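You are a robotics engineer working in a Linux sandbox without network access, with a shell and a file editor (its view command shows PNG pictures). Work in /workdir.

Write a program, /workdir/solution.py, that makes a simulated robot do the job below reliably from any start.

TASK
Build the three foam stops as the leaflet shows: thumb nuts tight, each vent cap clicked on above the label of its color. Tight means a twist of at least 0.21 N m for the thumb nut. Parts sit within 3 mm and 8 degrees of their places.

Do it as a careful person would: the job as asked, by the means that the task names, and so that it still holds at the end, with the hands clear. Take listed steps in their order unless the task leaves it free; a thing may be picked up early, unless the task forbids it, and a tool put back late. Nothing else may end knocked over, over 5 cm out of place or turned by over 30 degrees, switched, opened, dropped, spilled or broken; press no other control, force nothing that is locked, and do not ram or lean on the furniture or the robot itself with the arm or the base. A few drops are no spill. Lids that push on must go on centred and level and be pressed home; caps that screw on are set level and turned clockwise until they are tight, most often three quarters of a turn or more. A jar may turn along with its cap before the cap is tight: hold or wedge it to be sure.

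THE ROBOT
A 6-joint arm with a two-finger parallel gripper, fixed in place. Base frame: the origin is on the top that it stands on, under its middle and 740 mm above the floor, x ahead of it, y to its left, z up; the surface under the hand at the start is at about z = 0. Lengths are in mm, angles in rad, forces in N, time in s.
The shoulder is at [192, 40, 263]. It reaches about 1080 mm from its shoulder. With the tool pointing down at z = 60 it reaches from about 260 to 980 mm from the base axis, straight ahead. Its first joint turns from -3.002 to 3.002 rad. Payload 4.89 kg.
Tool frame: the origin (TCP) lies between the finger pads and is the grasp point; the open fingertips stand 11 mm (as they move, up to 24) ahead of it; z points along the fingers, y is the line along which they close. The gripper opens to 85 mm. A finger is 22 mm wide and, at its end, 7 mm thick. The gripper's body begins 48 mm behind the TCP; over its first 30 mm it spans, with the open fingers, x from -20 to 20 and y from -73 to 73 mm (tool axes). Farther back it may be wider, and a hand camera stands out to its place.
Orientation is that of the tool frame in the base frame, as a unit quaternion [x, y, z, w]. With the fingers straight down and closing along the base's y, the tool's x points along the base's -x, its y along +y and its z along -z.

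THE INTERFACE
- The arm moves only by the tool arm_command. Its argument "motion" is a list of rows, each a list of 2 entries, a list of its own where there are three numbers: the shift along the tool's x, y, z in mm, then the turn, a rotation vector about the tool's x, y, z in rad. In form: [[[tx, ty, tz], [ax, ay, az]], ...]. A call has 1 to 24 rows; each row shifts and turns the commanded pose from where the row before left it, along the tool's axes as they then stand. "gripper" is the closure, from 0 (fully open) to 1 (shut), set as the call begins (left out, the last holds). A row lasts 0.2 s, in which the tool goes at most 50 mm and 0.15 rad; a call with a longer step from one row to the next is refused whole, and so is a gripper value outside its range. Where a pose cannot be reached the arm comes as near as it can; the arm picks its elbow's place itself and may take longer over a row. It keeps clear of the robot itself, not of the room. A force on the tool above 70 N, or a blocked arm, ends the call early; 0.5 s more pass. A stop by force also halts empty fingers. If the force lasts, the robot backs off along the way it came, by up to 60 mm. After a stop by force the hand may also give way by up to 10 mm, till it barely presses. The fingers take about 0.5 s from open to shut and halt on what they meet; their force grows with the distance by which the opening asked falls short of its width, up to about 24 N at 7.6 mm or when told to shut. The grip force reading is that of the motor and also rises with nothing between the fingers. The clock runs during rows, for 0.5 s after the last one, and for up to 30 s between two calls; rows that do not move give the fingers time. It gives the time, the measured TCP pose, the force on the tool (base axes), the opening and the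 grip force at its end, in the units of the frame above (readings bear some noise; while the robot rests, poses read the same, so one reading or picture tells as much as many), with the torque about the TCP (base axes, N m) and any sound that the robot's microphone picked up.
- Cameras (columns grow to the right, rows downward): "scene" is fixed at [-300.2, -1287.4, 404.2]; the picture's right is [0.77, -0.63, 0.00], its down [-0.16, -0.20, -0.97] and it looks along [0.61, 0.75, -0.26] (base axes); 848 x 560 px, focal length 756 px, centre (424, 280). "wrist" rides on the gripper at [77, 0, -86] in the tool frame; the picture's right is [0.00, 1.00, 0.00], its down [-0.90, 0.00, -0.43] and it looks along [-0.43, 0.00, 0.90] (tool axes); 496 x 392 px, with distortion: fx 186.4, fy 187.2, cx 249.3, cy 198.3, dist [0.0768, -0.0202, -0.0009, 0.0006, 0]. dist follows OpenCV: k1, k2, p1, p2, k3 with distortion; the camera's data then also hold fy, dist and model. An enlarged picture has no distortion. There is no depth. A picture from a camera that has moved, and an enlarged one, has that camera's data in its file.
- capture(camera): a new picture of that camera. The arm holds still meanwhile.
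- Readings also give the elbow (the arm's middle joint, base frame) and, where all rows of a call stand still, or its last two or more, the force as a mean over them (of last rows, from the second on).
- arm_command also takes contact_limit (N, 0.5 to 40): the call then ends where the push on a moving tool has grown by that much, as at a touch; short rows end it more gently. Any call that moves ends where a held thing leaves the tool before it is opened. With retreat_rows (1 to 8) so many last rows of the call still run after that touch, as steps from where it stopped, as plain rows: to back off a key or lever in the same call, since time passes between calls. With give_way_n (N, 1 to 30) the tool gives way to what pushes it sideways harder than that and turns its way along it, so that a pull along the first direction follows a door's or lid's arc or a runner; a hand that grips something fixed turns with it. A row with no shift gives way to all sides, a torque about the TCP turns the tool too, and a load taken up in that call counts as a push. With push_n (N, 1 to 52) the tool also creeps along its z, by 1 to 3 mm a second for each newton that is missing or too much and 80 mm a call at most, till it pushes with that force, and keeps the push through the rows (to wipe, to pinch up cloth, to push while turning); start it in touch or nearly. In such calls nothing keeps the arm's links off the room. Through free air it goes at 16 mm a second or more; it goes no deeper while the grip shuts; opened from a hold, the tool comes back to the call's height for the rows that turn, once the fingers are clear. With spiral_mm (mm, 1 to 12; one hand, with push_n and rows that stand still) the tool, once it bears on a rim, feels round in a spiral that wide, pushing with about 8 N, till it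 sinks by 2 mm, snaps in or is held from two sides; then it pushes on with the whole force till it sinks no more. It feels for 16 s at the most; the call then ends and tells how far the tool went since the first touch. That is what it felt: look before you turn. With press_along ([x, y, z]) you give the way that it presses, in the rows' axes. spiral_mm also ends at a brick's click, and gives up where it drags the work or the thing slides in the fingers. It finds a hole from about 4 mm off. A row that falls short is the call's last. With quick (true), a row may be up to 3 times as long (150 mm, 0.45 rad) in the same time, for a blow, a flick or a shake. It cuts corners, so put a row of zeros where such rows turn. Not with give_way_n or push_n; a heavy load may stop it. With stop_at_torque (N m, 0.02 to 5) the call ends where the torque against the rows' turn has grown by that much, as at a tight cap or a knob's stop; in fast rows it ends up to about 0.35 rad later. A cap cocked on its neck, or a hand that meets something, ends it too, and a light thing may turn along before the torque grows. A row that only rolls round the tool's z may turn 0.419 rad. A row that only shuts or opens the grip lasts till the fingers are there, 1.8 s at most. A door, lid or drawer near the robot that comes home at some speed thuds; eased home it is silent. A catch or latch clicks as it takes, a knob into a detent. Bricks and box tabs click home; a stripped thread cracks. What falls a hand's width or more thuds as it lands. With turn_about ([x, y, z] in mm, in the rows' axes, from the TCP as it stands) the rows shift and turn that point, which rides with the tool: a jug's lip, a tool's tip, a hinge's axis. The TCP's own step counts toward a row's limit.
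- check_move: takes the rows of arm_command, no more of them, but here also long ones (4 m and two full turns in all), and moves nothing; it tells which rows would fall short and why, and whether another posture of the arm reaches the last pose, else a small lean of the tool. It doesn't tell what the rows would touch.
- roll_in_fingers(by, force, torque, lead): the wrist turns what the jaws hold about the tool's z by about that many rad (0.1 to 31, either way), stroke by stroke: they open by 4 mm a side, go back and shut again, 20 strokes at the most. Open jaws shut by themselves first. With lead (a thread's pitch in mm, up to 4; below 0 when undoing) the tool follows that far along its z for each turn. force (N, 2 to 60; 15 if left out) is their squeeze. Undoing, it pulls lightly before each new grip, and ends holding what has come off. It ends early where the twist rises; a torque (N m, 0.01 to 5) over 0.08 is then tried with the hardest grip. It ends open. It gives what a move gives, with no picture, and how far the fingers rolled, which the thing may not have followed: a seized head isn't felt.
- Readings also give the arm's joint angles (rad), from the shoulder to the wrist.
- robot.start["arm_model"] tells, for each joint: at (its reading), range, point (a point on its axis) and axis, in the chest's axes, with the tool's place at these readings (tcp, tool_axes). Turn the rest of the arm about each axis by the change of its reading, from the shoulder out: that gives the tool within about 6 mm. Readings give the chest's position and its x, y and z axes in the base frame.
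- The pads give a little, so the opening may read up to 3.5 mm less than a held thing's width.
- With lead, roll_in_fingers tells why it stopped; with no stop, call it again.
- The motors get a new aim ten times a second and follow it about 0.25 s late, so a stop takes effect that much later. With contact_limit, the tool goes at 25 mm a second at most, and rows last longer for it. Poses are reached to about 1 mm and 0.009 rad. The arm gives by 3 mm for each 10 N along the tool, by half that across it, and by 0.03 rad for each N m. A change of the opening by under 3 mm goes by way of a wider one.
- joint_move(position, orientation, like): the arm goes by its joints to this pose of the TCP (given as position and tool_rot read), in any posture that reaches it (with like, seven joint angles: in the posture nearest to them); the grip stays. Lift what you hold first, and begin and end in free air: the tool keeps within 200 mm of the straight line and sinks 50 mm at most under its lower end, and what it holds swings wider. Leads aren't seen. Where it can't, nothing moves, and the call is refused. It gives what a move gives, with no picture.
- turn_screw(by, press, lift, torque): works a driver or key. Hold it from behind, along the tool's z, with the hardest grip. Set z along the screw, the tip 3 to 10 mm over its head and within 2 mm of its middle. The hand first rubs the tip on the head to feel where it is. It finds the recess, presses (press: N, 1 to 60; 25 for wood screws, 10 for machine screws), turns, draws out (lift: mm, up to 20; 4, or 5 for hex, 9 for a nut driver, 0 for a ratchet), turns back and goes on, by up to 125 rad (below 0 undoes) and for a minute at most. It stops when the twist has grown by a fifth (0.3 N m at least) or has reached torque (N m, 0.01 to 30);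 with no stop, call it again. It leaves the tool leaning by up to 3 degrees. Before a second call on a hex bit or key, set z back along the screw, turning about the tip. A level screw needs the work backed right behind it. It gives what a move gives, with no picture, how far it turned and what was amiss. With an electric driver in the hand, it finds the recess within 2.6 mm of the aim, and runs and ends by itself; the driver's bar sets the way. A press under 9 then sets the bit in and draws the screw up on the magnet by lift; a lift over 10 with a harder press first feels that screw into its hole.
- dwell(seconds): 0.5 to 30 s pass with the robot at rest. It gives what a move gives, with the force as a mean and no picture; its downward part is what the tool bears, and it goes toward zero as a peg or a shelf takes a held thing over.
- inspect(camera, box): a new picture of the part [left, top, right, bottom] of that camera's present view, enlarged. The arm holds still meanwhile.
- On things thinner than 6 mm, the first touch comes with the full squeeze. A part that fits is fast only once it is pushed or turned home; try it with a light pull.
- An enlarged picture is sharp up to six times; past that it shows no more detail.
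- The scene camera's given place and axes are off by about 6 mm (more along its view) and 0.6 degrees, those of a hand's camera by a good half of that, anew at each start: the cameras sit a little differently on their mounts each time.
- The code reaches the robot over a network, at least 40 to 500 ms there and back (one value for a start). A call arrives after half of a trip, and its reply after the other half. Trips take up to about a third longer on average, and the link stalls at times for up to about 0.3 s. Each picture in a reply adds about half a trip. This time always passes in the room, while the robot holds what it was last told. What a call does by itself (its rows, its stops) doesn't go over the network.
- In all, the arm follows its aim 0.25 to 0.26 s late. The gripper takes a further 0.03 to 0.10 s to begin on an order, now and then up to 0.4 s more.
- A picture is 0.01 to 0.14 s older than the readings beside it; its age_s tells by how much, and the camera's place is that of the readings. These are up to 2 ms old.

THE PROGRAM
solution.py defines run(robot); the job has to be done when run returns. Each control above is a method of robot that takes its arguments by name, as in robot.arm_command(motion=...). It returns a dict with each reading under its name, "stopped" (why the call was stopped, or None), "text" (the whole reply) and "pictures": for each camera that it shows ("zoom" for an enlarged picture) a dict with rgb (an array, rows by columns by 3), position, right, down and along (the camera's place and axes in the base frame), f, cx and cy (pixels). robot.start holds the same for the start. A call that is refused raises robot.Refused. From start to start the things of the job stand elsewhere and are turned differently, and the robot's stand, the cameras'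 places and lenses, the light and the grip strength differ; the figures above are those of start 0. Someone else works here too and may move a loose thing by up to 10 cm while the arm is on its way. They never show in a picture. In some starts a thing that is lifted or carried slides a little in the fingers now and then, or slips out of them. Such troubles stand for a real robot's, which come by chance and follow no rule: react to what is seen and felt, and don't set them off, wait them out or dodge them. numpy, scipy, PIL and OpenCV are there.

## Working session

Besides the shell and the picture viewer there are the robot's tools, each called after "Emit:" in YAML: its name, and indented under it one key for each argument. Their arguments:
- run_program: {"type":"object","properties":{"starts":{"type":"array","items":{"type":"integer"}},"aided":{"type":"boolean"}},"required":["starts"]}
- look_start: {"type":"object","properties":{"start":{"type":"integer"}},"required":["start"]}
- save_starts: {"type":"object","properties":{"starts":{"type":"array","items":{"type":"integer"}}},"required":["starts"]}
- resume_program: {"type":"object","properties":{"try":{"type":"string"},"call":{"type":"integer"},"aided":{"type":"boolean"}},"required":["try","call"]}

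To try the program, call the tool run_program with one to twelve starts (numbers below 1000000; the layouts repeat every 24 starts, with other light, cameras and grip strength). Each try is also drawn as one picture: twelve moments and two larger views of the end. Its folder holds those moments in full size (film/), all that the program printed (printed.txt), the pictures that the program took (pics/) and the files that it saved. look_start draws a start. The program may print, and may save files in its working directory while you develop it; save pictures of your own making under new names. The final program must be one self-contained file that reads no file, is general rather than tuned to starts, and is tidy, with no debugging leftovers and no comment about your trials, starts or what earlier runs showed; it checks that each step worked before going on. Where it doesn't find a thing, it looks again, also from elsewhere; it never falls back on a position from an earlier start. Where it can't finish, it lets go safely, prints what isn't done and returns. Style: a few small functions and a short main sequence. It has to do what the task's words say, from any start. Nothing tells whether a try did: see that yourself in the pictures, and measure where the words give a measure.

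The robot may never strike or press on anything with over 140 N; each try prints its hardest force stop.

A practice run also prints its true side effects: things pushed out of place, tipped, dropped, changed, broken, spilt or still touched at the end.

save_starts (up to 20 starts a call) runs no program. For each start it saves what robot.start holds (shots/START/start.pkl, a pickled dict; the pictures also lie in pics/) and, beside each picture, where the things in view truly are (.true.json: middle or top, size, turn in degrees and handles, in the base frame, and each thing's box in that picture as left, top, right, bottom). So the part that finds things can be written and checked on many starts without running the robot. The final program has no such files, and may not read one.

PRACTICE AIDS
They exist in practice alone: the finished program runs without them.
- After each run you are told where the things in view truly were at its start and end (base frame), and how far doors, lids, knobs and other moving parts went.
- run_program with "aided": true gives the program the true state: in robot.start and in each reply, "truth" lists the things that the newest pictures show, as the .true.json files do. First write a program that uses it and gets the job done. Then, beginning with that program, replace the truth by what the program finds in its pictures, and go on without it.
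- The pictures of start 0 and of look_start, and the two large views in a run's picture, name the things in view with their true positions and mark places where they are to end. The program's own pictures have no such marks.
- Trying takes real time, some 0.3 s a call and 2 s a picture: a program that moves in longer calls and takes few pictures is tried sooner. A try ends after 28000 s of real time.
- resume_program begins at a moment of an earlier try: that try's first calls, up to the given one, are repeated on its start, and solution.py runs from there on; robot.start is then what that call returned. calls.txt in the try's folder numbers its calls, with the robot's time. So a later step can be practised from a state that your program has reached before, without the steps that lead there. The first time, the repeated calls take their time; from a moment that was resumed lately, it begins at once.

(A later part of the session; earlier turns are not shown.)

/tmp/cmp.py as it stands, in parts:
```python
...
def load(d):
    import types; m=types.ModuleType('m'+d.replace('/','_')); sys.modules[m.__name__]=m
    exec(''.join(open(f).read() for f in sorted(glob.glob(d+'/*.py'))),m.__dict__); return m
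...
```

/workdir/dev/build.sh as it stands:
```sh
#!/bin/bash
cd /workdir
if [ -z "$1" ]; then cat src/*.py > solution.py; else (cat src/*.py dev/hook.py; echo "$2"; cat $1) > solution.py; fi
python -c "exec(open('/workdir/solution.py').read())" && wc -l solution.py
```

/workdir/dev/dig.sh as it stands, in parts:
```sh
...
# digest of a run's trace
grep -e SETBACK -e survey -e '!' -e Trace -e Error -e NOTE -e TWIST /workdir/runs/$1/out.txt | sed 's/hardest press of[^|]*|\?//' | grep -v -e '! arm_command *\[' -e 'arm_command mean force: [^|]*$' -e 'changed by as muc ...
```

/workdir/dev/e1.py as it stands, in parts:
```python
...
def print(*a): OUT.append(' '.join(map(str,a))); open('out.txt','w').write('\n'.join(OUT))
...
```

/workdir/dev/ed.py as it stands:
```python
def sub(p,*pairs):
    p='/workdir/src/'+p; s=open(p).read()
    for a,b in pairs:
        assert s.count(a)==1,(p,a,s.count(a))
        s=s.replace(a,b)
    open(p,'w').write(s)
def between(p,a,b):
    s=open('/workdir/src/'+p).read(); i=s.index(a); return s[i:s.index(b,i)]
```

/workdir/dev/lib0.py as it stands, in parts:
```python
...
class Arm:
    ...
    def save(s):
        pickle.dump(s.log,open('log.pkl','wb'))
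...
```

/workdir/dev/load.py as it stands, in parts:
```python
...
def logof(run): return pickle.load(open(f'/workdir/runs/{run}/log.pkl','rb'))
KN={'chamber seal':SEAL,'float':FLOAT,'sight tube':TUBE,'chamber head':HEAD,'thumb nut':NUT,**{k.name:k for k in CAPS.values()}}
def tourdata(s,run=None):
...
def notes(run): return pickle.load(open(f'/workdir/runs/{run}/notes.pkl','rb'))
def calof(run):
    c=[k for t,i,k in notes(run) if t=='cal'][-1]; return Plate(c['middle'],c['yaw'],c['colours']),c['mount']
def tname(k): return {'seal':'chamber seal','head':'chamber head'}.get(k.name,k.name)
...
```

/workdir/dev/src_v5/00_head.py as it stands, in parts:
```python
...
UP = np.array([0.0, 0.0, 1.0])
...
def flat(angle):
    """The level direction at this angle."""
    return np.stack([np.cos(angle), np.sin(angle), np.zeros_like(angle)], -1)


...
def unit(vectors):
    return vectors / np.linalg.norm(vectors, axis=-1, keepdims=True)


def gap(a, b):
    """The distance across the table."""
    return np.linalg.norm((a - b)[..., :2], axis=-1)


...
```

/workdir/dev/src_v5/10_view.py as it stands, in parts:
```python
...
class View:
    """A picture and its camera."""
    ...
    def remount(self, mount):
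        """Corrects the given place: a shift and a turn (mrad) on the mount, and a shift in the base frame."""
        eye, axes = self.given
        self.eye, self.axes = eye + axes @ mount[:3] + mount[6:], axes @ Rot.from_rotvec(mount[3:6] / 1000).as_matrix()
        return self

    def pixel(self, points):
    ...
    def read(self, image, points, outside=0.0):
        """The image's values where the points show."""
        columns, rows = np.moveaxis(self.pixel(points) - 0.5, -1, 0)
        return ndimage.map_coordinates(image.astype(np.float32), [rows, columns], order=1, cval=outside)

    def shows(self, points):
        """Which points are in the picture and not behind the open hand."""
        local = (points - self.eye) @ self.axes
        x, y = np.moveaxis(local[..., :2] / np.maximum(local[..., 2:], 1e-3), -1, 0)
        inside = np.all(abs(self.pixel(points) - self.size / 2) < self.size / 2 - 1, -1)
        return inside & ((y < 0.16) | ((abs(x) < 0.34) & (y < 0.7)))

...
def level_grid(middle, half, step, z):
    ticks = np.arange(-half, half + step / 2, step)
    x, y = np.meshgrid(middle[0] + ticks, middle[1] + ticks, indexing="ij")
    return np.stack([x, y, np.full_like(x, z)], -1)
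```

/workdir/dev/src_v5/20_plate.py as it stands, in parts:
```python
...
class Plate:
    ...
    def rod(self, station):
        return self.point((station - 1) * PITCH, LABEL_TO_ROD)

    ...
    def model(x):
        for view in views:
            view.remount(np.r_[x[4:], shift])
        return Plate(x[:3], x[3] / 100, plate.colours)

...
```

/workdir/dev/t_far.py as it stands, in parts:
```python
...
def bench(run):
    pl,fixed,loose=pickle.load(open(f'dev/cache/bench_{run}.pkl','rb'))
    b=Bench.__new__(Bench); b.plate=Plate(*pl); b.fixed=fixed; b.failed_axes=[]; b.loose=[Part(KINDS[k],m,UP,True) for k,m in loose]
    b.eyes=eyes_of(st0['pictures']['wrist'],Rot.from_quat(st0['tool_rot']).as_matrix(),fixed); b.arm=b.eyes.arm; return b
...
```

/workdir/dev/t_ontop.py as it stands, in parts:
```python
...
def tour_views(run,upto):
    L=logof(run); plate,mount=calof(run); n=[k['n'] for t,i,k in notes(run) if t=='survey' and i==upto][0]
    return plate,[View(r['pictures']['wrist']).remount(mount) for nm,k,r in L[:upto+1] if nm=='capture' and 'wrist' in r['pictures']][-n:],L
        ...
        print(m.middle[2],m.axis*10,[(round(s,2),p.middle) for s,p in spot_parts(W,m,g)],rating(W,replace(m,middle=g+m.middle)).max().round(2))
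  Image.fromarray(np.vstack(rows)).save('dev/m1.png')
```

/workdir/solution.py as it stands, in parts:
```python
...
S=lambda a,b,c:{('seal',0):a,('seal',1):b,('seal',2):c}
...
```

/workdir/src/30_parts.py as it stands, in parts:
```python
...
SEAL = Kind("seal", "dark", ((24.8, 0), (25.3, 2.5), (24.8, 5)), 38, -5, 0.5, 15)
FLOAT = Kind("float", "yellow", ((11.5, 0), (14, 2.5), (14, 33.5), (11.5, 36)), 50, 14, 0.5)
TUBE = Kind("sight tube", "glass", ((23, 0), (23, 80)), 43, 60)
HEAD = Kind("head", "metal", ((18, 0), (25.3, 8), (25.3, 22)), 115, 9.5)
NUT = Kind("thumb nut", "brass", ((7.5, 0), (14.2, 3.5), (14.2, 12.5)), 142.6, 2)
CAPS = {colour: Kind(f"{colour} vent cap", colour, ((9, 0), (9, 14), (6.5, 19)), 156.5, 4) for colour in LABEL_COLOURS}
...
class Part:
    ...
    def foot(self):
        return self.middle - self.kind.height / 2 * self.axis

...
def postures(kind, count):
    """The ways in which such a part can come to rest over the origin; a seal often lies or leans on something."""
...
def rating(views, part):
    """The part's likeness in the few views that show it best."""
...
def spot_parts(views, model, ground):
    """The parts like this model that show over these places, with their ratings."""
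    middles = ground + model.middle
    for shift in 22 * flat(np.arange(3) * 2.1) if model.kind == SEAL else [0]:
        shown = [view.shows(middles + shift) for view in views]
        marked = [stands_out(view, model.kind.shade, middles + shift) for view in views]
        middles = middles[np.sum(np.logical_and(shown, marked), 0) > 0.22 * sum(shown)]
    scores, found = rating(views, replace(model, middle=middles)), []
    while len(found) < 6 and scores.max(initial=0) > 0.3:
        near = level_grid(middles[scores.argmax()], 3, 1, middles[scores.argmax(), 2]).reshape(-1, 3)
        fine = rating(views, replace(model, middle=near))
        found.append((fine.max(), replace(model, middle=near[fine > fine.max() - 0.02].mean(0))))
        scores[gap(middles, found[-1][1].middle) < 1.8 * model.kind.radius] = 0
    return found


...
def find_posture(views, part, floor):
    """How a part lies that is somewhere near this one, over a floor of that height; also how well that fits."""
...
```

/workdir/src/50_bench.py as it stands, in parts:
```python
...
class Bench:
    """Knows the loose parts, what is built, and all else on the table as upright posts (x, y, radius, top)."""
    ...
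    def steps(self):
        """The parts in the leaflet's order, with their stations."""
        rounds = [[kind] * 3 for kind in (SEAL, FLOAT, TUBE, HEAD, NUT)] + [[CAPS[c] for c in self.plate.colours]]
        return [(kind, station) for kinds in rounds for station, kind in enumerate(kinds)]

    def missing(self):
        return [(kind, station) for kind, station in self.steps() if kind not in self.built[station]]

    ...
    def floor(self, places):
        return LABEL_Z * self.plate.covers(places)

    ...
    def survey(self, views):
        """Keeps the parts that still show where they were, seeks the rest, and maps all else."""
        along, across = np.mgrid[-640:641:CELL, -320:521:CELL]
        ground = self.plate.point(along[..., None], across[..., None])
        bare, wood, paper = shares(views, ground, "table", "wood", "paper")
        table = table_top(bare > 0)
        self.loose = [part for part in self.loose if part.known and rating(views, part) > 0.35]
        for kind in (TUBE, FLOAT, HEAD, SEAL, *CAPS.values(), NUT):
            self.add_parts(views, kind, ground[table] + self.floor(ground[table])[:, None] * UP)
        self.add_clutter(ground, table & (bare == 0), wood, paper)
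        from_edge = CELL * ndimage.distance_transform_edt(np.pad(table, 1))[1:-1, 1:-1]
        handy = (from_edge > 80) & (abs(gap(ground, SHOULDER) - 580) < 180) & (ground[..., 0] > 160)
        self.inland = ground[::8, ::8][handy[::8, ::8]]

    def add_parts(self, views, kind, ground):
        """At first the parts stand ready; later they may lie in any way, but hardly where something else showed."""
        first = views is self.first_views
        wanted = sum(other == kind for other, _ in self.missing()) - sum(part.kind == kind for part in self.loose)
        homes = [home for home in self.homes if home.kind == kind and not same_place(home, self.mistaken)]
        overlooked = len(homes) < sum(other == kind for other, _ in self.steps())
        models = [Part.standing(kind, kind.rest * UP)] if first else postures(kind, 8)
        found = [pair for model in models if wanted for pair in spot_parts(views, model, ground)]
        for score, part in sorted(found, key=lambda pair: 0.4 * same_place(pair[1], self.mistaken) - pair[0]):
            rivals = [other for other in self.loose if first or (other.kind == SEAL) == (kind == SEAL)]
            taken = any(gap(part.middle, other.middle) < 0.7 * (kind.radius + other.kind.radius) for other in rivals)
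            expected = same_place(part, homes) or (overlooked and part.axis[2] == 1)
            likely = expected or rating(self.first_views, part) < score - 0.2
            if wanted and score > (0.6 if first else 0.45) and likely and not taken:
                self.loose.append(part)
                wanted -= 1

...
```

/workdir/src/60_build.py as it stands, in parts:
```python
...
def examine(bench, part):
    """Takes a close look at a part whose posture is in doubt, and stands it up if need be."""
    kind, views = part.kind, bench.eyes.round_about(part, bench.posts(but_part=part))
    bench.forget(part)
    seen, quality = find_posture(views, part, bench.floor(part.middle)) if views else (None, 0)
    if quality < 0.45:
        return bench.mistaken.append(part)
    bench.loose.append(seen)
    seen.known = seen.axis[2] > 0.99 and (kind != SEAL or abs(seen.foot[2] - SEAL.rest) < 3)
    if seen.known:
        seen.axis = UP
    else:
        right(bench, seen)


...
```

```bash
cd /workdir && for s in 355 358 3 14 6 0; do echo "--- $s"; grep -E "NOTE (right|posture|inj)|SETBACK (pick|sink|carry)|survey.*\[\(" runs/033_start$s/out.txt | sed 's/   NOTE//; s/survey [0-9]* views//; s/  */ /g' | cut -c1-170 | head -34; done
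```

```text
--- 355
[112 237s] injected drop over ['nut', 12, 1, 12] seal [ 724.1 -326. 27. ]
[152 332s] 18 of 18 [('seal', [721.0, -331.0, 13.0], [0.3, 0.3, 0.9])]
[161 363s] posture seal 3 [ 722.5 -330.7 10. ] [2.1 2.2 9.5] 0.92 true-est [ 0.5 -0.3 0. ] tilt 18
[161 363s] right 0 seal [ 722.5 -330.7 10. ] [2.1 2.2 9.5] [ 0. 0. 14.5] upright at -17.82 [-134. 0.] down -17.82
[182 408s] posture seal 3 [ 893.7 -248.8 17.4] [-0. -0. 10.] 0.94 true-est [0.3 0.8 0.6] tilt 0
[218 485s] injected drop over ['float', 3, 2, 8] seal [596.5 63.3 46.5]
[257 579s] 17 of 17 [('seal', [598.0, 62.0, 13.0], [-0.3, -0.3, 0.9])]
[266 610s] posture seal 3 [597.6 62.6 2.7] [-0. -0.1 10. ] 0.79 true-est [0.4 0.4 0.3] tilt 0
[266 610s] right 0 seal [597.6 62.6 2.7] [-0. -0.1 10. ] [ 0. 0. 19.] upright at 0.06 [-158. 0.] down 0.06
[286 660s] posture seal 3 [ 893.6 -250.7 17.4] [-0. -0. 10.] 0.95 true-est [0.4 0.7 0.6] tilt 0
[322 749s] injected drop over ['head', 8, 2, 10] seal [ 752.3 -212.5 34.5]
[361 842s] 16 of 16 [('seal', [756.0, -219.0, 9.0], [0.0, 0.0, 1.0])]
[370 874s] posture seal 3 [ 755.5 -218.9 20. ] [ 0.5 0.8 10. ] 0.67 true-est [-6.5 7.9 5. ] tilt 0
[392 937s] SETBACK sink it did not go all the way on
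[436 1048s] 16 of 16 [('head', [418.0, -576.0, 25.0], [-0.7, 0.7, 0.0]), ('seal', [896.0, -258.0, 18.0], [0.0, 0.0, 1.0])]
[445 1092s] posture seal 3 [ 896. -258.8 17.3] [-0. 0. 10.] 0.93 true-est [ 0. -0.2 0.7] tilt 0
[462 1141s] SETBACK sink it did not go all the way on
[503 1240s] 16 of 16 [('head', [566.0, -207.0, 30.0], [-1.0, 0.0, 0.0]), ('seal', [895.0, -249.0, 18.0], [0.0, 0.0, 1.0])]
[512 1283s] posture seal 3 [ 895.8 -248.5 17.3] [-0.1 -0. 10. ] 0.94 true-est [0.2 0.5 0.7] tilt 0
[531 1332s] SETBACK sink it did not go all the way on
[572 1429s] 16 of 16 [('head', [629.0, -284.0, 30.0], [-0.7, 0.7, 0.0]), ('seal', [892.0, -250.0, 18.0], [0.0, 0.0, 1.0])]
[581 1474s] posture seal 3 [ 892.8 -249.9 17.2] [-0. 0. 10.] 0.93 true-est [ 0.2 -0.1 0.8] tilt 0
[603 1540s] SETBACK sink it did not go all the way on
[645 1642s] 16 of 16 [('head', [895.0, -250.0, 11.0], [0.0, 0.0, 1.0]), ('seal', [492.0, -139.0, 29.0], [0.0, 0.0, 1.0])]
[684 1756s] 16 of 16 [('head', [896.0, -251.0, 11.0], [0.0, 0.0, 1.0]), ('seal', [559.0, -209.0, 29.0], [0.0, 0.0, 1.0])]
[722 1866s] 16 of 16 [('head', [894.0, -250.0, 11.0], [0.0, 0.0, 1.0]), ('seal', [560.0, -208.0, 29.0], [0.0, 0.0, 1.0])]
[760 1972s] 16 of 16 [('head', [897.0, -250.0, 11.0], [0.0, 0.0, 1.0]), ('seal', [504.0, -152.0, 17.0], [0.0, 0.4, 0.9])]
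[799 2084s] 16 of 16 [('head', [895.0, -250.0, 11.0], [0.0, 0.0, 1.0]), ('seal', [896.0, -252.0, 19.0], [0.5, 0.5, 0.7])]
[808 2128s] posture seal 3 [ 893.5 -251.6 24.9] [-0.7 -0.7 10. ] 0.53 true-est [-0.5 -0.4 15.1] tilt 0
[808 2128s] right 0 seal [ 893.5 -251.6 24.9] [-0.7 -0.7 10. ] [ 1. 0. 19.5] upright at -11.55 [-138. -17.] down -11.55
[828 2173s] posture seal 3 [ 948. -294. 13.1] [3.4 2.7 9. ] 0.92 true-est [0. 0. 1.9] tilt 25
[828 2173s] right 0 seal [ 948. -294. 13.1] [3.4 2.7 9. ] [ 0. 0. 14.5] upright at 43.04 [39. 17.] down 43.04
[834 2190s] SETBACK pick the fingers met something beside it
--- 358
[111 205s] injected drop over ['cap', 20, 1, 12] seal [ 466. -703.8 33.5]
[150 290s] 18 of 18 [('seal', [457.0, -715.0, 2.0], [0.0, 0.0, 1.0])]
[158 318s] posture seal 3 [ 457. -715. 2.5] [ 0. 0. 10.] 0.93 true-est [ 0. -0. 0.5] tilt 0
[158 318s] right 0 seal [ 457. -715. 2.5] [ 0. 0. 10.] [ 0. 0. 19.] upright at 0.00 [150. 0.] down 0.00
[179 360s] posture seal 3 [ 381.8 -815.8 17.1] [ 0.2 0.2 10. ] 0.88 true-est [-0.8 -0.2 0.9] tilt 0
[216 428s] injected drop over ['nut', 25, 3, 12] seal [ 366.1 -661. 27. ]
[255 514s] 17 of 17 [('seal', [368.0, -661.0, 13.0], [-0.4, 0.0, 0.9]), ('thumb nut', [391.0, -664.0, 6.0], [-0.0, -0.0, -1.0])]
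[263 548s] posture seal 3 [ 369.6 -661.2 10.5] [-3.2 0.4 9.5] 0.97 true-est [ 0.4 0.2 -0.5] tilt 19
[263 548s] right 0 seal [ 369.6 -661.2 10.5] [-3.2 0.4 9.5] [ 0. 0. 14.5] upright at -19.04 [-8. 0.] down -19.04
[285 597s] posture seal 3 [ 385.8 -885.2 17.4] [ 0.1 0.2 10. ] 0.92 true-est [-0.8 0.2 0.6] tilt 0
[323 676s] injected drop over ['head', 32, 0, 10] seal [ 455.9 -514.2 34.5]
[362 761s] 16 of 16 [('seal', [450.0, -514.0, 19.0], [0.7, 0.0, 0.7]), ('thumb nut', [391.0, -664.0, 6.0], [0.0, 0.0, 1.0])]
[370 794s] posture seal 3 [ 450.7 -513.7 19.4] [7.1 0.1 7. ] 0.79 true-est [-1.7 -0.3 -1.4] tilt 40
[370 794s] right 0 seal [ 450.7 -513.7 19.4] [7.1 0.1 7. ] [ 0. 0. 14.5] upright at -28.26 [-179. 17.] down -28.26
[391 835s] posture seal 3 [ 390.3 -957.7 17.1] [-0. 0.1 10. ] 0.94 true-est [-0.3 -0.3 0.9] tilt 0
--- 3
[111 211s] injected drop over ['float', 22, 1, 8] seal [498.5 142.3 46.7]
[187 386s] injected drop over ['head', 30, 4, 10] seal [ 636.6 -144.2 34.7]
[387 839s] 16 of 17 [('seal', [433.0, -62.0, 29.0], [0.0, 0.0, 1.0])]
[506 1110s] 16 of 17 [('seal', [434.0, -61.0, 29.0], [0.0, 0.0, 1.0])]
[546 1204s] 16 of 17 [('seal', [488.0, 121.0, 13.0], [-0.4, 0.0, 0.9])]
[555 1233s] posture seal 3 [492. 130.3 23. ] [5.1 7.1 4.7] 0.80 true-est [-0. -0.3 -0. ] tilt 61
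[555 1233s] right 0 seal [492. 130.3 23. ] [5.1 7.1 4.7] [ 0. 0. 14.5] upright at 61.70 [54. 0.] down 61.70
[576 1286s] posture seal 3 [ 749.8 -155. 16.8] [-0. 0. 10.] 0.90 true-est [-0.8 0. 1.2] tilt 0
[638 1423s] 16 of 16 [('seal', [491.0, -135.0, 29.0], [0.0, 0.0, 1.0])]
[678 1516s] 16 of 16 [('seal', [432.0, -61.0, 24.0], [-0.0, -0.7, 0.7])]
[757 1695s] 16 of 16 [('seal', [646.0, -137.0, 19.0], [-0.5, -0.5, 0.7])]
[766 1724s] posture seal 3 [ 648.3 -133. 10. ] [-2.8 -1.2 9.5] 0.41 true-est [-5.3 -8. 9. ] tilt 43
[807 1815s] 16 of 16 [('seal', [491.0, -135.0, 29.0], [0.0, 0.0, 1.0])]
[926 2084s] 16 of 16 [('seal', [645.0, -137.0, 19.0], [-0.5, -0.5, 0.7])]
[935 2113s] posture seal 3 [ 646. -135.6 16.1] [-3.2 -4.7 8.3] 0.45 true-est [-3. -5.4 2.9] tilt 43
[976 2204s] 16 of 16 [('seal', [491.0, -135.0, 29.0], [0.0, 0.0, 1.0])]
--- 14
[109 224s] injected drop over ['cap', 3, 1, 12] seal [450.7 95.7 33.3]
[149 318s] 18 of 18 [('seal', [451.0, 92.0, 2.0], [0.0, 0.0, 1.0])]
[157 349s] posture seal 3 [450.2 91.7 2.5] [ 0. 0. 10.] 0.92 true-est [-0.2 0.3 0.5] tilt 0
[157 349s] right 0 seal [450.2 91.7 2.5] [ 0. 0. 10.] [-10. 0. 19.5] upright at 17.19 [-172. 17.] down 17.19
[179 401s] posture seal 3 [ 771.8 -187.8 17.9] [ 0. 0.1 10. ] 0.91 true-est [-0.8 -0.2 0.1] tilt 0
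[217 486s] injected drop over ['head', 40, 2, 10] seal [ 678.1 -322.3 34.3]
[257 580s] 17 of 17 [('seal', [680.0, -328.0, 19.0], [-0.5, 0.5, 0.7])]
[265 612s] posture seal 3 [ 679.6 -328.2 18.1] [-2.7 5.9 7.6] 0.83 true-est [-0.6 -0.8 -2.1] tilt 34
[265 612s] right 0 seal [ 679.6 -328.2 18.1] [-2.7 5.9 7.6] [ 0. 0. 14.5] upright at 23.53 [114. -17.] down 23.53
[282 654s] posture seal 3 [ 819.8 -237.3 18.1] [ 0. 0.2 10. ] 0.89 true-est [-0.8 0.3 -0.1] tilt 0
[321 743s] injected drop over ['head', 3, 1, 10] seal [ 696.4 -356.1 34.3]
[361 839s] 16 of 16 [('seal', [490.0, -206.0, 29.0], [0.0, 0.0, 1.0])]
[400 940s] 16 of 16 [('seal', [432.0, -146.0, 29.0], [0.0, 0.0, 1.0])]
[477 1136s] 16 of 16 [('seal', [491.0, -207.0, 29.0], [0.0, 0.0, 1.0])]
[516 1238s] 16 of 16 [('seal', [695.0, -353.0, 24.0], [0.0, 0.0, 1.0])]
[525 1272s] posture seal 3 [ 697.9 -355.6 25.1] [0.6 1.1 9.9] 0.74 true-est [-0.9 -0.4 -0.1] tilt 0
[525 1272s] right 0 seal [ 697.9 -355.6 25.1] [0.6 1.1 9.9] [ 1. 0. 19.] upright at -10.25 [ 61. -17.] down -10.25
[545 1322s] posture seal 3 [ 865.6 -293.4 17.9] [-0. 0.1 10. ] 0.91 true-est [-0.6 0.4 0.1] tilt 0
--- 6
[108 224s] injected drop over ['tube', 30, 1, 10] seal [499.9 94.4 93. ]
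[149 319s] 18 of 18 [('seal', [537.0, 145.0, 3.0], [0.0, 0.0, 1.0])]
[157 353s] posture seal 3 [537.6 143.6 2.9] [-0.2 0. 10. ] 0.81 true-est [ 0.4 -0.6 0.1] tilt 180
[157 353s] right 0 seal [537.6 143.6 2.9] [-0.2 0. 10. ] [ 0. 0. 19.] upright at 0.96 [-142. 0.] down 0.96
[177 399s] posture seal 3 [645. -16.4 17.9] [ 0.1 0.5 10. ] 0.84 true-est [ 0. -0.6 0.1] tilt 180
[214 478s] injected drop over ['nut', 2, 2, 12] seal [ 603.9 -125.7 27.5]
[255 572s] 17 of 17 [('seal', [604.0, -125.0, 3.0], [0.0, 0.0, 1.0])]
[263 607s] posture seal 3 [ 603.7 -124.8 3.3] [ 0. 0.3 10. ] 0.83 true-est [ 0.3 -0.2 -0.3] tilt 0
[263 607s] right 0 seal [ 603.7 -124.8 3.3] [ 0. 0.3 10. ] [ 0. 0. 18.5] upright at 0.09 [165. 0.] down 0.09
[284 656s] posture seal 3 [687.5 -71. 17.9] [ 0.2 0.4 10. ] 0.87 true-est [0.5 0. 0.1] tilt 0
[321 731s] injected drop over ['head', 20, 4, 10] seal [ 661.4 -286.9 35. ]
[361 822s] 16 of 16 [('seal', [418.0, -64.0, 29.0], [0.0, 0.0, 1.0])]
[401 926s] 16 of 16 [('seal', [358.0, -4.0, 29.0], [0.0, 0.0, 1.0])]
[479 1120s] 16 of 16 [('seal', [361.0, 14.0, 22.0], [0.0, 0.0, 1.0])]
[519 1224s] 16 of 16 [('seal', [418.0, -64.0, 29.0], [0.0, 0.0, 1.0])]
[559 1327s] 16 of 16 [('seal', [358.0, -5.0, 29.0], [0.0, 0.0, 1.0])]
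[637 1520s] 16 of 16 [('seal', [431.0, -80.0, 24.0], [0.0, 0.7, 0.7])]
[677 1623s] 16 of 16 [('seal', [417.0, -64.0, 29.0], [0.0, 0.0, 1.0])]
--- 0
[109 198s] injected drop over ['head', 35, 3, 10] seal [ 242.2 -688. 34.4]
[185 367s] injected drop over ['cap', 24, 2, 10] seal [ 427.5 -453.7 31.4]
[222 446s] 16 of 17 [('seal', [429.0, -453.0, 24.0], [0.0, 0.0, 1.0])]
[230 472s] posture seal 3 [ 429.9 -452.1 20.3] [-0. -0. 10.] 0.95 true-est [-0.9 0.1 1.7] tilt 0
[370 792s] 16 of 16 [('seal', [200.0, -490.0, 29.0], [0.0, 0.0, 1.0])]
[409 890s] 16 of 16 [('seal', [202.0, -492.0, 29.0], [0.0, 0.0, 1.0])]
[447 982s] 16 of 16 [('seal', [202.0, -491.0, 29.0], [0.0, 0.0, 1.0])]
[522 1158s] 16 of 16 [('seal', [200.0, -490.0, 29.0], [0.0, 0.0, 1.0])]
[561 1256s] 16 of 16 [('seal', [202.0, -492.0, 29.0], [0.0, 0.0, 1.0])]
```

```bash
cd /workdir && ls -d runs/0* | wc -l; cat runs/0{1[6-9],2*,3[0-2]}_start*/printed.txt | grep -E "foam stop [123]:" | grep -v injected | sed -E 's/, foam stop [123]//; s/in row [0-9]+//; s/(red|green|orange) //' | sort | uniq -c | sort -rn; ls -d runs/0{1[6-9],2*,3[0-2]}_start* | wc -l; grep -lE "^seal.*(left the tool|slipped)" runs/*/printed.txt
```

```text
135
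     46 head: none was found
     22 head: a pose was out of reach
     19 seal: none was found
     14 head: stopped : the held thing left the tool
     10 vent cap: a pose was out of reach
     10 sight tube: it did not go all the way on
     10 float: the fingers missed it
      7 thumb nut: stopped : the held thing left the tool
      7 head: it is not where it was
      7 head: it did not go all the way on
      6 sight tube: none was found
      6 sight tube: it is not where it was
      5 seal: stopped : the held thing left the tool
      5 seal: it hung above its seat
      4 thumb nut: stopped : the force on the tool passed its limit at 70 N (the readings are from after the stop)
      4 head: the fingers met something beside it
      4 float: it is not where it was
      4 float: it did not go all the way on
      3 thumb nut: the fingers missed it
      3 thumb nut: the fingers met something beside it
      3 thumb nut: it did not go all the way on
      3 sight tube: the fingers missed it
      3 sight tube: stopped : the held thing left the tool
      3 float: stopped : the held thing left the tool
      2 vent cap: stopped : the held thing left the tool
      2 vent cap: it did not go all the way on
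      2 seal: stopped : the force on the tool passed its limit at 70 N (the readings are from after the stop)
      2 seal: it did not go all the way on
      1 vent cap: the fingers missed it
      1 vent cap: it slipped out of the fingers
      1 thumb nut: stopped : the force on the tool passed its limit at 98 N (the readings are from after the stop)
      1 thumb nut: stopped : the force on the tool passed its limit at 83 N (the readings are from after the stop)
      1 sight tube: the fingers met something beside it
      1 sight tube: it did not go on
      1 head: the fingers missed it
93
runs/026_start61/printed.txt
runs/027_start323/printed.txt
runs/031_start397/printed.txt
```

```bash
cd /workdir && cat > dev/t_ontop2.py <<'E'
import sys; sys.path.insert(0,'dev')
from t_ontop import *
CASES=[('033_start3',(2,3,4),[643,-141,19.]),('033_start3',(1,2,3),[492,130,23.]),('033_start6',(3,4,5),[660,-286,20.]),('033_start0',(1,2,3),[254,-688,19.]),('033_start14',(3,4,5),[697,-356,25.])]
rows=[]
for run,ks,c in CASES:
  c=np.array(c); S=[i for t,i,k in notes(run) if t=='survey']; plate,W0,L=tour_views(run,S[0])
  for k in ks:
    plate,W,L=tour_views(run,S[k]); g=level_grid(c,40,4,0).reshape(-1,3)
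    F=sorted([f for m in postures(SEAL,8) for f in spot_parts(W,m,g)],key=lambda f:-f[0])
    raw=max((rating(W,replace(m,middle=g+m.middle)).max(),i) for i,m in enumerate(postures(SEAL,8)))
    print(run,k,'raw %.2f'%raw[0],[('%.2f was %.2f'%(s,rating(W0,p)[0]),(p.middle-c).round().tolist()) for s,p in F[:2]])
  tiles=[]
  for v in sorted([v for v in W if v.shows(c)],key=lambda v:np.linalg.norm(v.eye-c))[:6]:
        x,y=v.pixel(c).astype(int); im=np.pad(v.rgb,((30,30),(30,30),(0,0)))[y+5:y+55,x+5:x+55]; tiles.append(cv2.resize(im,(150,150),interpolation=cv2.INTER_CUBIC))
  rows.append(np.hstack(tiles+[np.zeros_like(tiles[0])]*(6-len(tiles))))
Image.fromarray(np.vstack(rows)).save('dev/m1.png')
E
python dev/t_ontop2.py
```

```text
033_start3 2 raw 0.40 [('0.42 was 0.02', [1.0, 8.0, -6.0]), ('0.38 was 0.02', [3.0, 5.0, 0.0])]
033_start3 3 raw 0.36 [('0.38 was 0.02', [2.0, 5.0, 0.0]), ('0.37 was 0.38', [14.0, 20.0, -6.0])]
033_start3 4 raw 0.41 [('0.41 was 0.02', [0.0, 8.0, -6.0]), ('0.39 was 0.02', [4.0, 4.0, 0.0])]
033_start3 1 raw 0.49 []
033_start3 2 raw 0.48 []
033_start3 3 raw 0.46 []
033_start6 3 raw 0.39 [('0.41 was 0.37', [16.0, 17.0, -1.0]), ('0.39 was 0.30', [12.0, 12.0, -7.0])]
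033_start6 4 raw 0.35 [('0.41 was 0.03', [1.0, 1.0, -1.0]), ('0.36 was 0.28', [12.0, 11.0, -18.0])]
033_start6 5 raw 0.37 [('0.40 was 0.30', [14.0, 13.0, -11.0]), ('0.39 was 0.31', [15.0, 15.0, -7.0])]
033_start0 1 raw 0.29 []
033_start0 2 raw 0.28 []
033_start0 3 raw 0.28 []
033_start14 3 raw 0.52 [('0.57 was 0.21', [-2.0, 4.0, -0.0]), ('0.52 was 0.09', [3.0, -4.0, -8.0])]
033_start14 4 raw 0.41 [('0.46 was 0.26', [2.0, -3.0, -12.0]), ('0.42 was 0.19', [0.0, 3.0, -6.0])]
033_start14 5 raw 0.36 [('0.41 was 0.23', [0.0, 2.0, -6.0]), ('0.39 was 0.28', [-2.0, 2.0, -6.0])]
```

View /workdir/dev/m1.png

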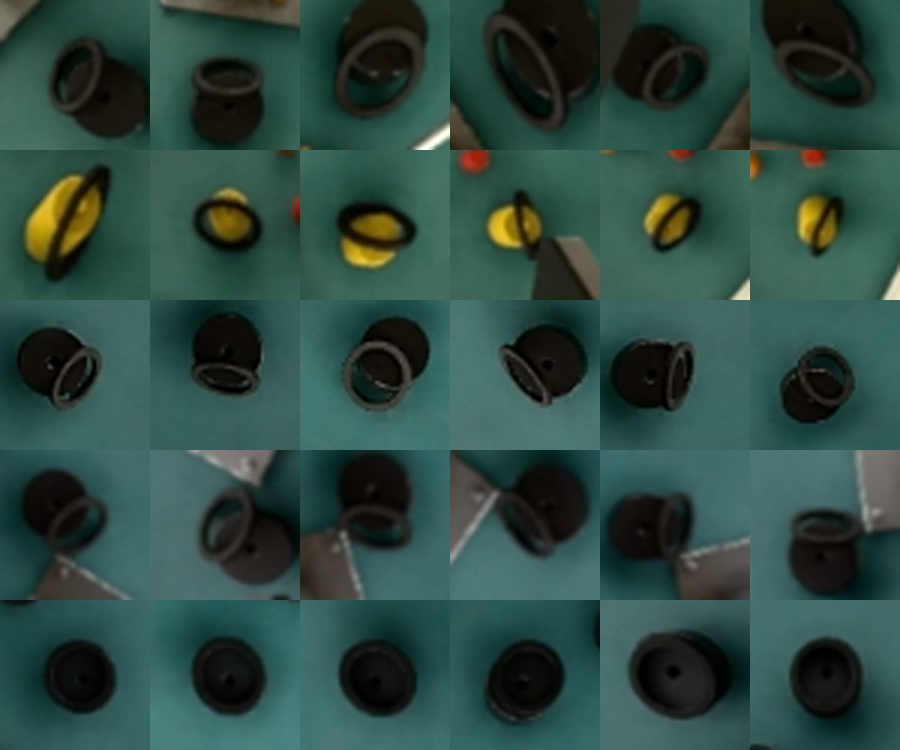

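```bash
cd /workdir && python - <<'E'
import sys; sys.path.insert(0,'dev')
from ed import *
sub('30_parts.py',
("    for shift in 22 * flat(np.arange(3) * 2.1) if model.kind == SEAL else [0]:","    for shift in 22 * unit(np.cross(flat(np.arange(3) * 2.1 + np.pi / 2), model.axis)) if model.kind == SEAL else [0]:"))
sub('50_bench.py',
('''        for kind in (TUBE, FLOAT, HEAD, SEAL, *CAPS.values(), NUT):
            self.add_parts(views, kind, ground[table] + self.floor(ground[table])[:, None] * UP)
''','''        places = ground[table & np.all([gap(ground, self.plate.rod(station)) > 30 for station in range(3)], 0)]
        for kind in (TUBE, FLOAT, HEAD, SEAL, *CAPS.values(), NUT):
            self.add_parts(views, kind, places + self.floor(places)[:, None] * UP)
'''),
("score > (0.6 if first else 0.45)","score > (0.6 if first else 0.45 if expected else 0.37)"))
sub('60_build.py',
('''    bench.loose.append(seen)
    seen.known = seen.axis[2] > 0.99 and (kind != SEAL or abs(seen.foot[2] - SEAL.rest) < 3)
''','''    on_rail = abs(seen.foot[2] - SEAL.rest) < 3 and all(gap(seen.middle, other.middle) > 25 for other in bench.loose)
    seen.known = seen.axis[2] > 0.99 and (kind != SEAL or on_rail)
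    bench.loose.append(seen)
'''))
E
awk 'length>120{print FILENAME": "FNR": "length}' src/*.py; cat dev/t_resurvey.py; ls runs/*/log.pkl
```

```text
exec(open('/workdir/dev/load.py').read())
class E:
    class arm: pass
for s in (3,4,5,8):
    run=f'010_start{s}'; L=logof(run); plate,W=first_tour(run); mount=calof(run)[1]; N=notes(run)
    t0=time.time(); b=Bench(E,plate,W); print('start',s,'first',len(b.loose),'%.0fs'%(time.time()-t0))
    I=[i for t,i,k in N if t in('tour0','tour1')]
    for i0,i1 in list(zip(I[::2],I[1::2]))[:2]:
        R=[r for n,k,r in L[i0:i1+1] if n=='capture']; V=[View(r['pictures']['wrist']).remount(mount) for r in R]
        T={tuple(np.round(np.array(t['centre'])/6)):t for r in R for t in r['truth']}.values()
        t0=time.time(); b.survey(V); o=[]
        for p in b.loose:
            if not p.known:
                t=[t for t in T if t['name']==tname(p.kind) and gap(np.array(t['centre']),p.middle)<15]
                o.append('%s%d:%s'%(p.kind.name.split()[-1],100*rating(V,p),'%.0fmm/t%d/%d'%(gap(np.array(t[0]['centre']),p.middle),np.degrees(np.arccos(p.axis[2])),t[0]['tilt']) if t else '?'+str(p.middle.round())))
        miss=[(t['name'],t['centre'],t['tilt']) for t in T if not any(gap(np.array(t['centre']),p.middle)<15 for p in b.loose)]
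        print('  %.0fs'%(time.time()-t0),len(b.loose),' '.join(o),'MISS',miss)
runs/003_start0/log.pkl
runs/004_start0/log.pkl
runs/005_start0/log.pkl
runs/006_start0/log.pkl
runs/007_start0/log.pkl
runs/008_start0/log.pkl
runs/008_start10/log.pkl
runs/008_start6/log.pkl
runs/008_start7/log.pkl
runs/010_start0/log.pkl
runs/010_start2/log.pkl
runs/011_start10/log.pkl
runs/011_start3/log.pkl
runs/011_start5/log.pkl
runs/012_start10/log.pkl
runs/012_start3/log.pkl
runs/012_start5/log.pkl
runs/013_start10/log.pkl
runs/014_start10/log.pkl
runs/014_start5/log.pkl
runs/015_start10/log.pkl
runs/015_start4/log.pkl
runs/016_start11/log.pkl
runs/016_start2/log.pkl
runs/016_start6/log.pkl
runs/016_start9/log.pkl
runs/018_start27/log.pkl
runs/018_start29/log.pkl
runs/018_start32/log.pkl
runs/031_start349/log.pkl
runs/031_start355/log.pkl
runs/031_start373/log.pkl
runs/031_start397/log.pkl
runs/032_start14/log.pkl
runs/032_start3/log.pkl
runs/032_start344/log.pkl
runs/032_start355/log.pkl
runs/032_start358/log.pkl
runs/032_start397/log.pkl
runs/033_start0/log.pkl
runs/033_start14/log.pkl
runs/033_start3/log.pkl
runs/033_start355/log.pkl
runs/033_start358/log.pkl
runs/033_start6/log.pkl
```

```bash
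cd /workdir && python - <<'E'
import sys; sys.path.insert(0,'dev')
from ed import *
sub('50_bench.py',
('''            likely = expected or rating(self.first_views, part) < score - 0.2
            if wanted and score > (0.6 if first else 0.45 if expected else 0.37) and likely and not taken:
''','''            least = 0.6 if first else 0.45 if expected else max(rating(self.first_views, part) + 0.2, 0.37)
            if wanted and score > least and not taken:
'''))
E
cat > dev/t_resurvey2.py <<'E'
import sys; sys.path.insert(0,'dev')
from t_ontop import *
import re
class E:
    class arm: pass
RUNS=['031_start397','032_start14','032_start3','032_start344','033_start3','033_start6','033_start0','033_start14','018_start27','018_start29','018_start32','033_start355']
for run in RUNS[int(sys.argv[1])::2]:
    S=[i for t,i,k in notes(run) if t=='survey']; M=[int(m) for m in re.findall(r'survey \d+ views \d+ of (\d+)',open(f'runs/{run}/out.txt').read())]
    if len(S)<2 or len(M)!=len(S): continue
    plate,W0,L=tour_views(run,S[0]); b=Bench(E,plate,W0); print(run,len(b.loose),flush=True)
    for i,m in list(zip(S,M))[1:6]:
        n=[k['n'] for t,j,k in notes(run) if t=='survey' and j==i][0]; mount=calof(run)[1]
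        R=[r for nm,k,r in L[:i+1] if nm=='capture'][-n:]; V=[View(r['pictures']['wrist']).remount(mount) for r in R]
        T=[t for r in R for t in r['truth']]; b.built=[[],[],[]]
        for k,s in b.steps()[:18-m]: b.built[s].append(k)
        b.loose=list(b.homes); b.survey(V); o=[]
        def tag(p):
            t=[t for t in T if t['name']==tname(p.kind) and gap(np.array(t['centre']),p.middle)<15]
            return '%s%d:%s'%(p.kind.name.split()[-1],100*rating(V,p)[0],'%.0fmm'%gap(np.array(t[0]['centre']),p.middle) if t else '?'+str(p.middle.round()))
        o=[tag(p) for p in b.loose if not p.known]
        k=b.missing()[0][0]; old=b.missing; b.missing=lambda:old()+[(k,0)]; n0=len(b.loose)
        for p in b.loose: p0=p.known; 
        keepk=[p.known for p in b.loose]; ls=list(b.loose)
        for p in ls: p.known=True
        b.survey(V); extra=[tag(p) for p in b.loose if p not in ls]
        for p,kk in zip(ls,keepk): p.known=kk
        del b.missing
        print('   ',len(ls),'of',m,o,'| next false:',extra,flush=True)
E
(timeout 560 python dev/t_resurvey2.py 0 > /tmp/r0 2>&1 & timeout 560 python dev/t_resurvey2.py 1 > /tmp/r1 2>&1; wait); cat /tmp/r0 /tmp/r1
```

```text
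031_start397 18
    16 of 16 ['seal92:3mm'] | next false: []
    16 of 16 ['seal100:1mm'] | next false: []
032_start3 18
    15 of 15 ['float96:1mm'] | next false: []
    12 of 12 ['tube100:1mm'] | next false: []
    3 of 3 ['cap98:0mm'] | next false: ['cap42:?[803. 187.   9.]']
033_start3 18
    18 of 18 ['seal48:9mm'] | next false: []
    17 of 17 ['seal44:8mm', 'seal41:8mm'] | next false: []
    17 of 17 ['seal43:3mm', 'seal38:6mm'] | next false: []
    17 of 17 ['seal46:2mm', 'seal40:8mm'] | next false: []
    17 of 17 ['seal48:8mm', 'seal41:5mm'] | next false: []
033_start0 18
    17 of 18 [] | next false: []
    16 of 17 ['seal97:1mm'] | next false: []
    15 of 16 [] | next false: []
    15 of 16 [] | next false: []
    15 of 16 [] | next false: []
032_start14 18
    14 of 14 ['float99:2mm'] | next false: []
    11 of 11 ['tube100:1mm'] | next false: ['tube50:?[ -0. -25.  40.]']
    11 of 11 ['tube100:1mm', 'tube100:2mm'] | next false: ['tube46:?[-22. -39.  23.]']
    2 of 2 ['cap91:2mm'] | next false: []
032_start344 18
    16 of 16 ['seal100:1mm'] | next false: []
    13 of 13 ['float99:1mm'] | next false: ['float43:?[ 506. -239.   18.]']
033_start6 18
    18 of 18 ['seal100:2mm'] | next false: []
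    17 of 17 ['seal100:0mm'] | next false: []
    16 of 16 ['seal42:3mm'] | next false: []
    16 of 16 ['seal42:2mm'] | next false: []
    16 of 16 ['seal36:1mm'] | next false: []
033_start14 18
    18 of 18 ['seal100:1mm'] | next false: []
    17 of 17 ['seal84:2mm'] | next false: []
    16 of 16 ['seal57:4mm'] | next false: []
    16 of 16 ['seal42:3mm'] | next false: []
    15 of 16 [] | next false: []
033_start355 18
    18 of 18 ['seal98:2mm'] | next false: []
    17 of 17 ['seal77:1mm'] | next false: []
    16 of 16 ['seal55:10mm'] | next false: []
    16 of 16 ['head61:?[ 418. -576.   25.]', 'seal99:1mm'] | next false: []
    16 of 16 ['head45:?[ 611. -268.   15.]'] | next false: []
```

```bash
cd /workdir && cat > dev/t_sealpost.py <<'E'
import sys; sys.path.insert(0,'dev')
from t_ontop import *
S2=replace(SEAL,shade='metal'); S1=SEAL; tiles=[]
import load
for run in ['033_start3','033_start14','033_start355','033_start358','031_start397'][int(sys.argv[1])::2]:
    L=logof(run); plate,mount=calof(run)
    for t,i,k in notes(run):
        if t=='posture' and k['kind']=='seal':
            R=[r for nm,kk,r in L[:i+1] if nm=='inspect'][-k['n']:]; V=[View(r['pictures']['zoom']).remount(mount) for r in R]
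            T=[t for r in R for t in r['truth'] if t['name']=='chamber seal' and gap(np.array(t['centre']),k['middle'])<20]
            if not T: continue
            o=[]
            for S in (S1,S2):
                load.SEAL=S; p,q=find_posture(V,Part(S,k['middle'],k['axis']),0); o.append('q%.2f err %s tilt %.0f'%(q,p.middle-T[0]['centre'],np.degrees(np.arccos(p.axis[2]))))
            print(run,i,T[0]['centre'][2],T[0]['tilt'],' | '.join(o),flush=True)
E
(python dev/t_sealpost.py 0 > /tmp/r0 2>&1 & python dev/t_sealpost.py 1 > /tmp/r1 2>&1; wait); cat /tmp/r0 /tmp/r1
```

```text
033_start3 555 23.0 61 q0.80 err [0.  0.3 0. ] tilt 62 | q0.80 err [0.1 0.4 0.1] tilt 62
033_start3 576 18.0 0 q0.90 err [ 0.8 -0.  -1.2] tilt 0 | q0.91 err [ 0.7 -0.  -1.3] tilt 0
033_start3 766 19.0 43 q0.41 err [ 5.3  8.  -9. ] tilt 18 | q0.44 err [ 5.8  6.  -7.1] tilt 23
033_start3 935 19.0 43 q0.45 err [ 3.   5.4 -2.9] tilt 34 | q0.45 err [ 3.1  5.4 -2.9] tilt 34
033_start355 161 10.0 18 q0.92 err [-0.5  0.3 -0. ] tilt 18 | q0.92 err [-0.5  0.3 -0. ] tilt 18
033_start355 182 18.0 0 q0.94 err [-0.3 -0.8 -0.6] tilt 0 | q0.94 err [-0.3 -0.8 -0.7] tilt 0
033_start355 266 3.0 0 q0.79 err [-0.4 -0.4 -0.3] tilt 0 | q0.80 err [-0.5 -0.5 -0.3] tilt 0
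033_start355 286 18.0 0 q0.95 err [-0.4 -0.7 -0.6] tilt 0 | q0.95 err [-0.4 -0.7 -0.6] tilt 0
033_start355 370 25.0 0 q0.67 err [ 6.5 -7.9 -5. ] tilt 6 | q0.67 err [ 6.5 -7.9 -4.9] tilt 6
033_start355 445 18.0 0 q0.93 err [-0.   0.2 -0.7] tilt 0 | q0.93 err [-0.   0.2 -0.7] tilt 0
033_start355 512 18.0 0 q0.94 err [-0.2 -0.5 -0.7] tilt 0 | q0.93 err [-0.1 -0.5 -0.8] tilt 0
033_start355 581 18.0 0 q0.93 err [-0.2  0.1 -0.8] tilt 0 | q0.93 err [-0.1  0.1 -0.9] tilt 0
033_start355 808 40.0 0 q0.53 err [  0.5   0.4 -15.1] tilt 6 | q0.53 err [  0.5   0.4 -15. ] tilt 6
033_start355 828 15.0 25 q0.92 err [-0.  -0.  -1.9] tilt 26 | q0.92 err [-0. -0. -2.] tilt 26
031_start397 210 11.0 21 q0.81 err [-0.7 -0.3  1.5] tilt 24 | q0.81 err [-0.6 -0.2  1.6] tilt 25
031_start397 267 3.0 0 q0.86 err [-0.1 -0.2 -0.5] tilt 0 | q0.87 err [-0.1 -0.2 -0.5] tilt 0
033_start14 157 3.0 0 q0.92 err [ 0.2 -0.3 -0.5] tilt 0 | q0.92 err [ 0.2 -0.3 -0.5] tilt 0
033_start14 179 18.0 0 q0.91 err [ 0.8  0.2 -0.1] tilt 0 | q0.91 err [ 0.8  0.2 -0.1] tilt 0
033_start14 265 16.0 34 q0.83 err [0.6 0.8 2.1] tilt 41 | q0.83 err [0.6 0.8 2.1] tilt 41
033_start14 282 18.0 0 q0.89 err [ 0.8 -0.3  0.1] tilt 1 | q0.91 err [ 0.7 -0.3  0. ] tilt 1
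033_start14 525 25.0 0 q0.74 err [0.9 0.4 0.1] tilt 7 | q0.77 err [0.7 0.5 0.2] tilt 7
033_start14 545 18.0 0 q0.91 err [ 0.6 -0.4 -0.1] tilt 0 | q0.91 err [ 0.6 -0.4 -0.1] tilt 0
033_start358 158 3.0 0 q0.93 err [-0.   0.  -0.5] tilt 0 | q0.93 err [-0.   0.  -0.5] tilt 0
033_start358 179 18.0 0 q0.88 err [ 0.8  0.2 -0.9] tilt 2 | q0.87 err [ 0.7  0.  -1.6] tilt 2
033_start358 263 10.0 19 q0.97 err [-0.4 -0.2  0.5] tilt 19 | q0.95 err [-0.4 -0.3  0.4] tilt 19
033_start358 285 18.0 0 q0.92 err [ 0.8 -0.2 -0.6] tilt 1 | q0.92 err [ 0.8 -0.3 -0.7] tilt 1
033_start358 370 18.0 40 q0.79 err [1.7 0.3 1.4] tilt 45 | q0.79 err [1.7 0.3 1.4] tilt 45
033_start358 391 18.0 0 q0.94 err [ 0.3  0.3 -0.9] tilt 0 | q0.94 err [ 0.3  0.3 -0.9] tilt 0
```

```bash
cd /workdir && dev/build.sh && awk 'length>120{print FILENAME": "FNR": "length}' solution.py; cp solution.py dev/clean_v6.py; rm -rf dev/src_v6; cp -r src dev/src_v6
```

```text
1395 solution.py
```

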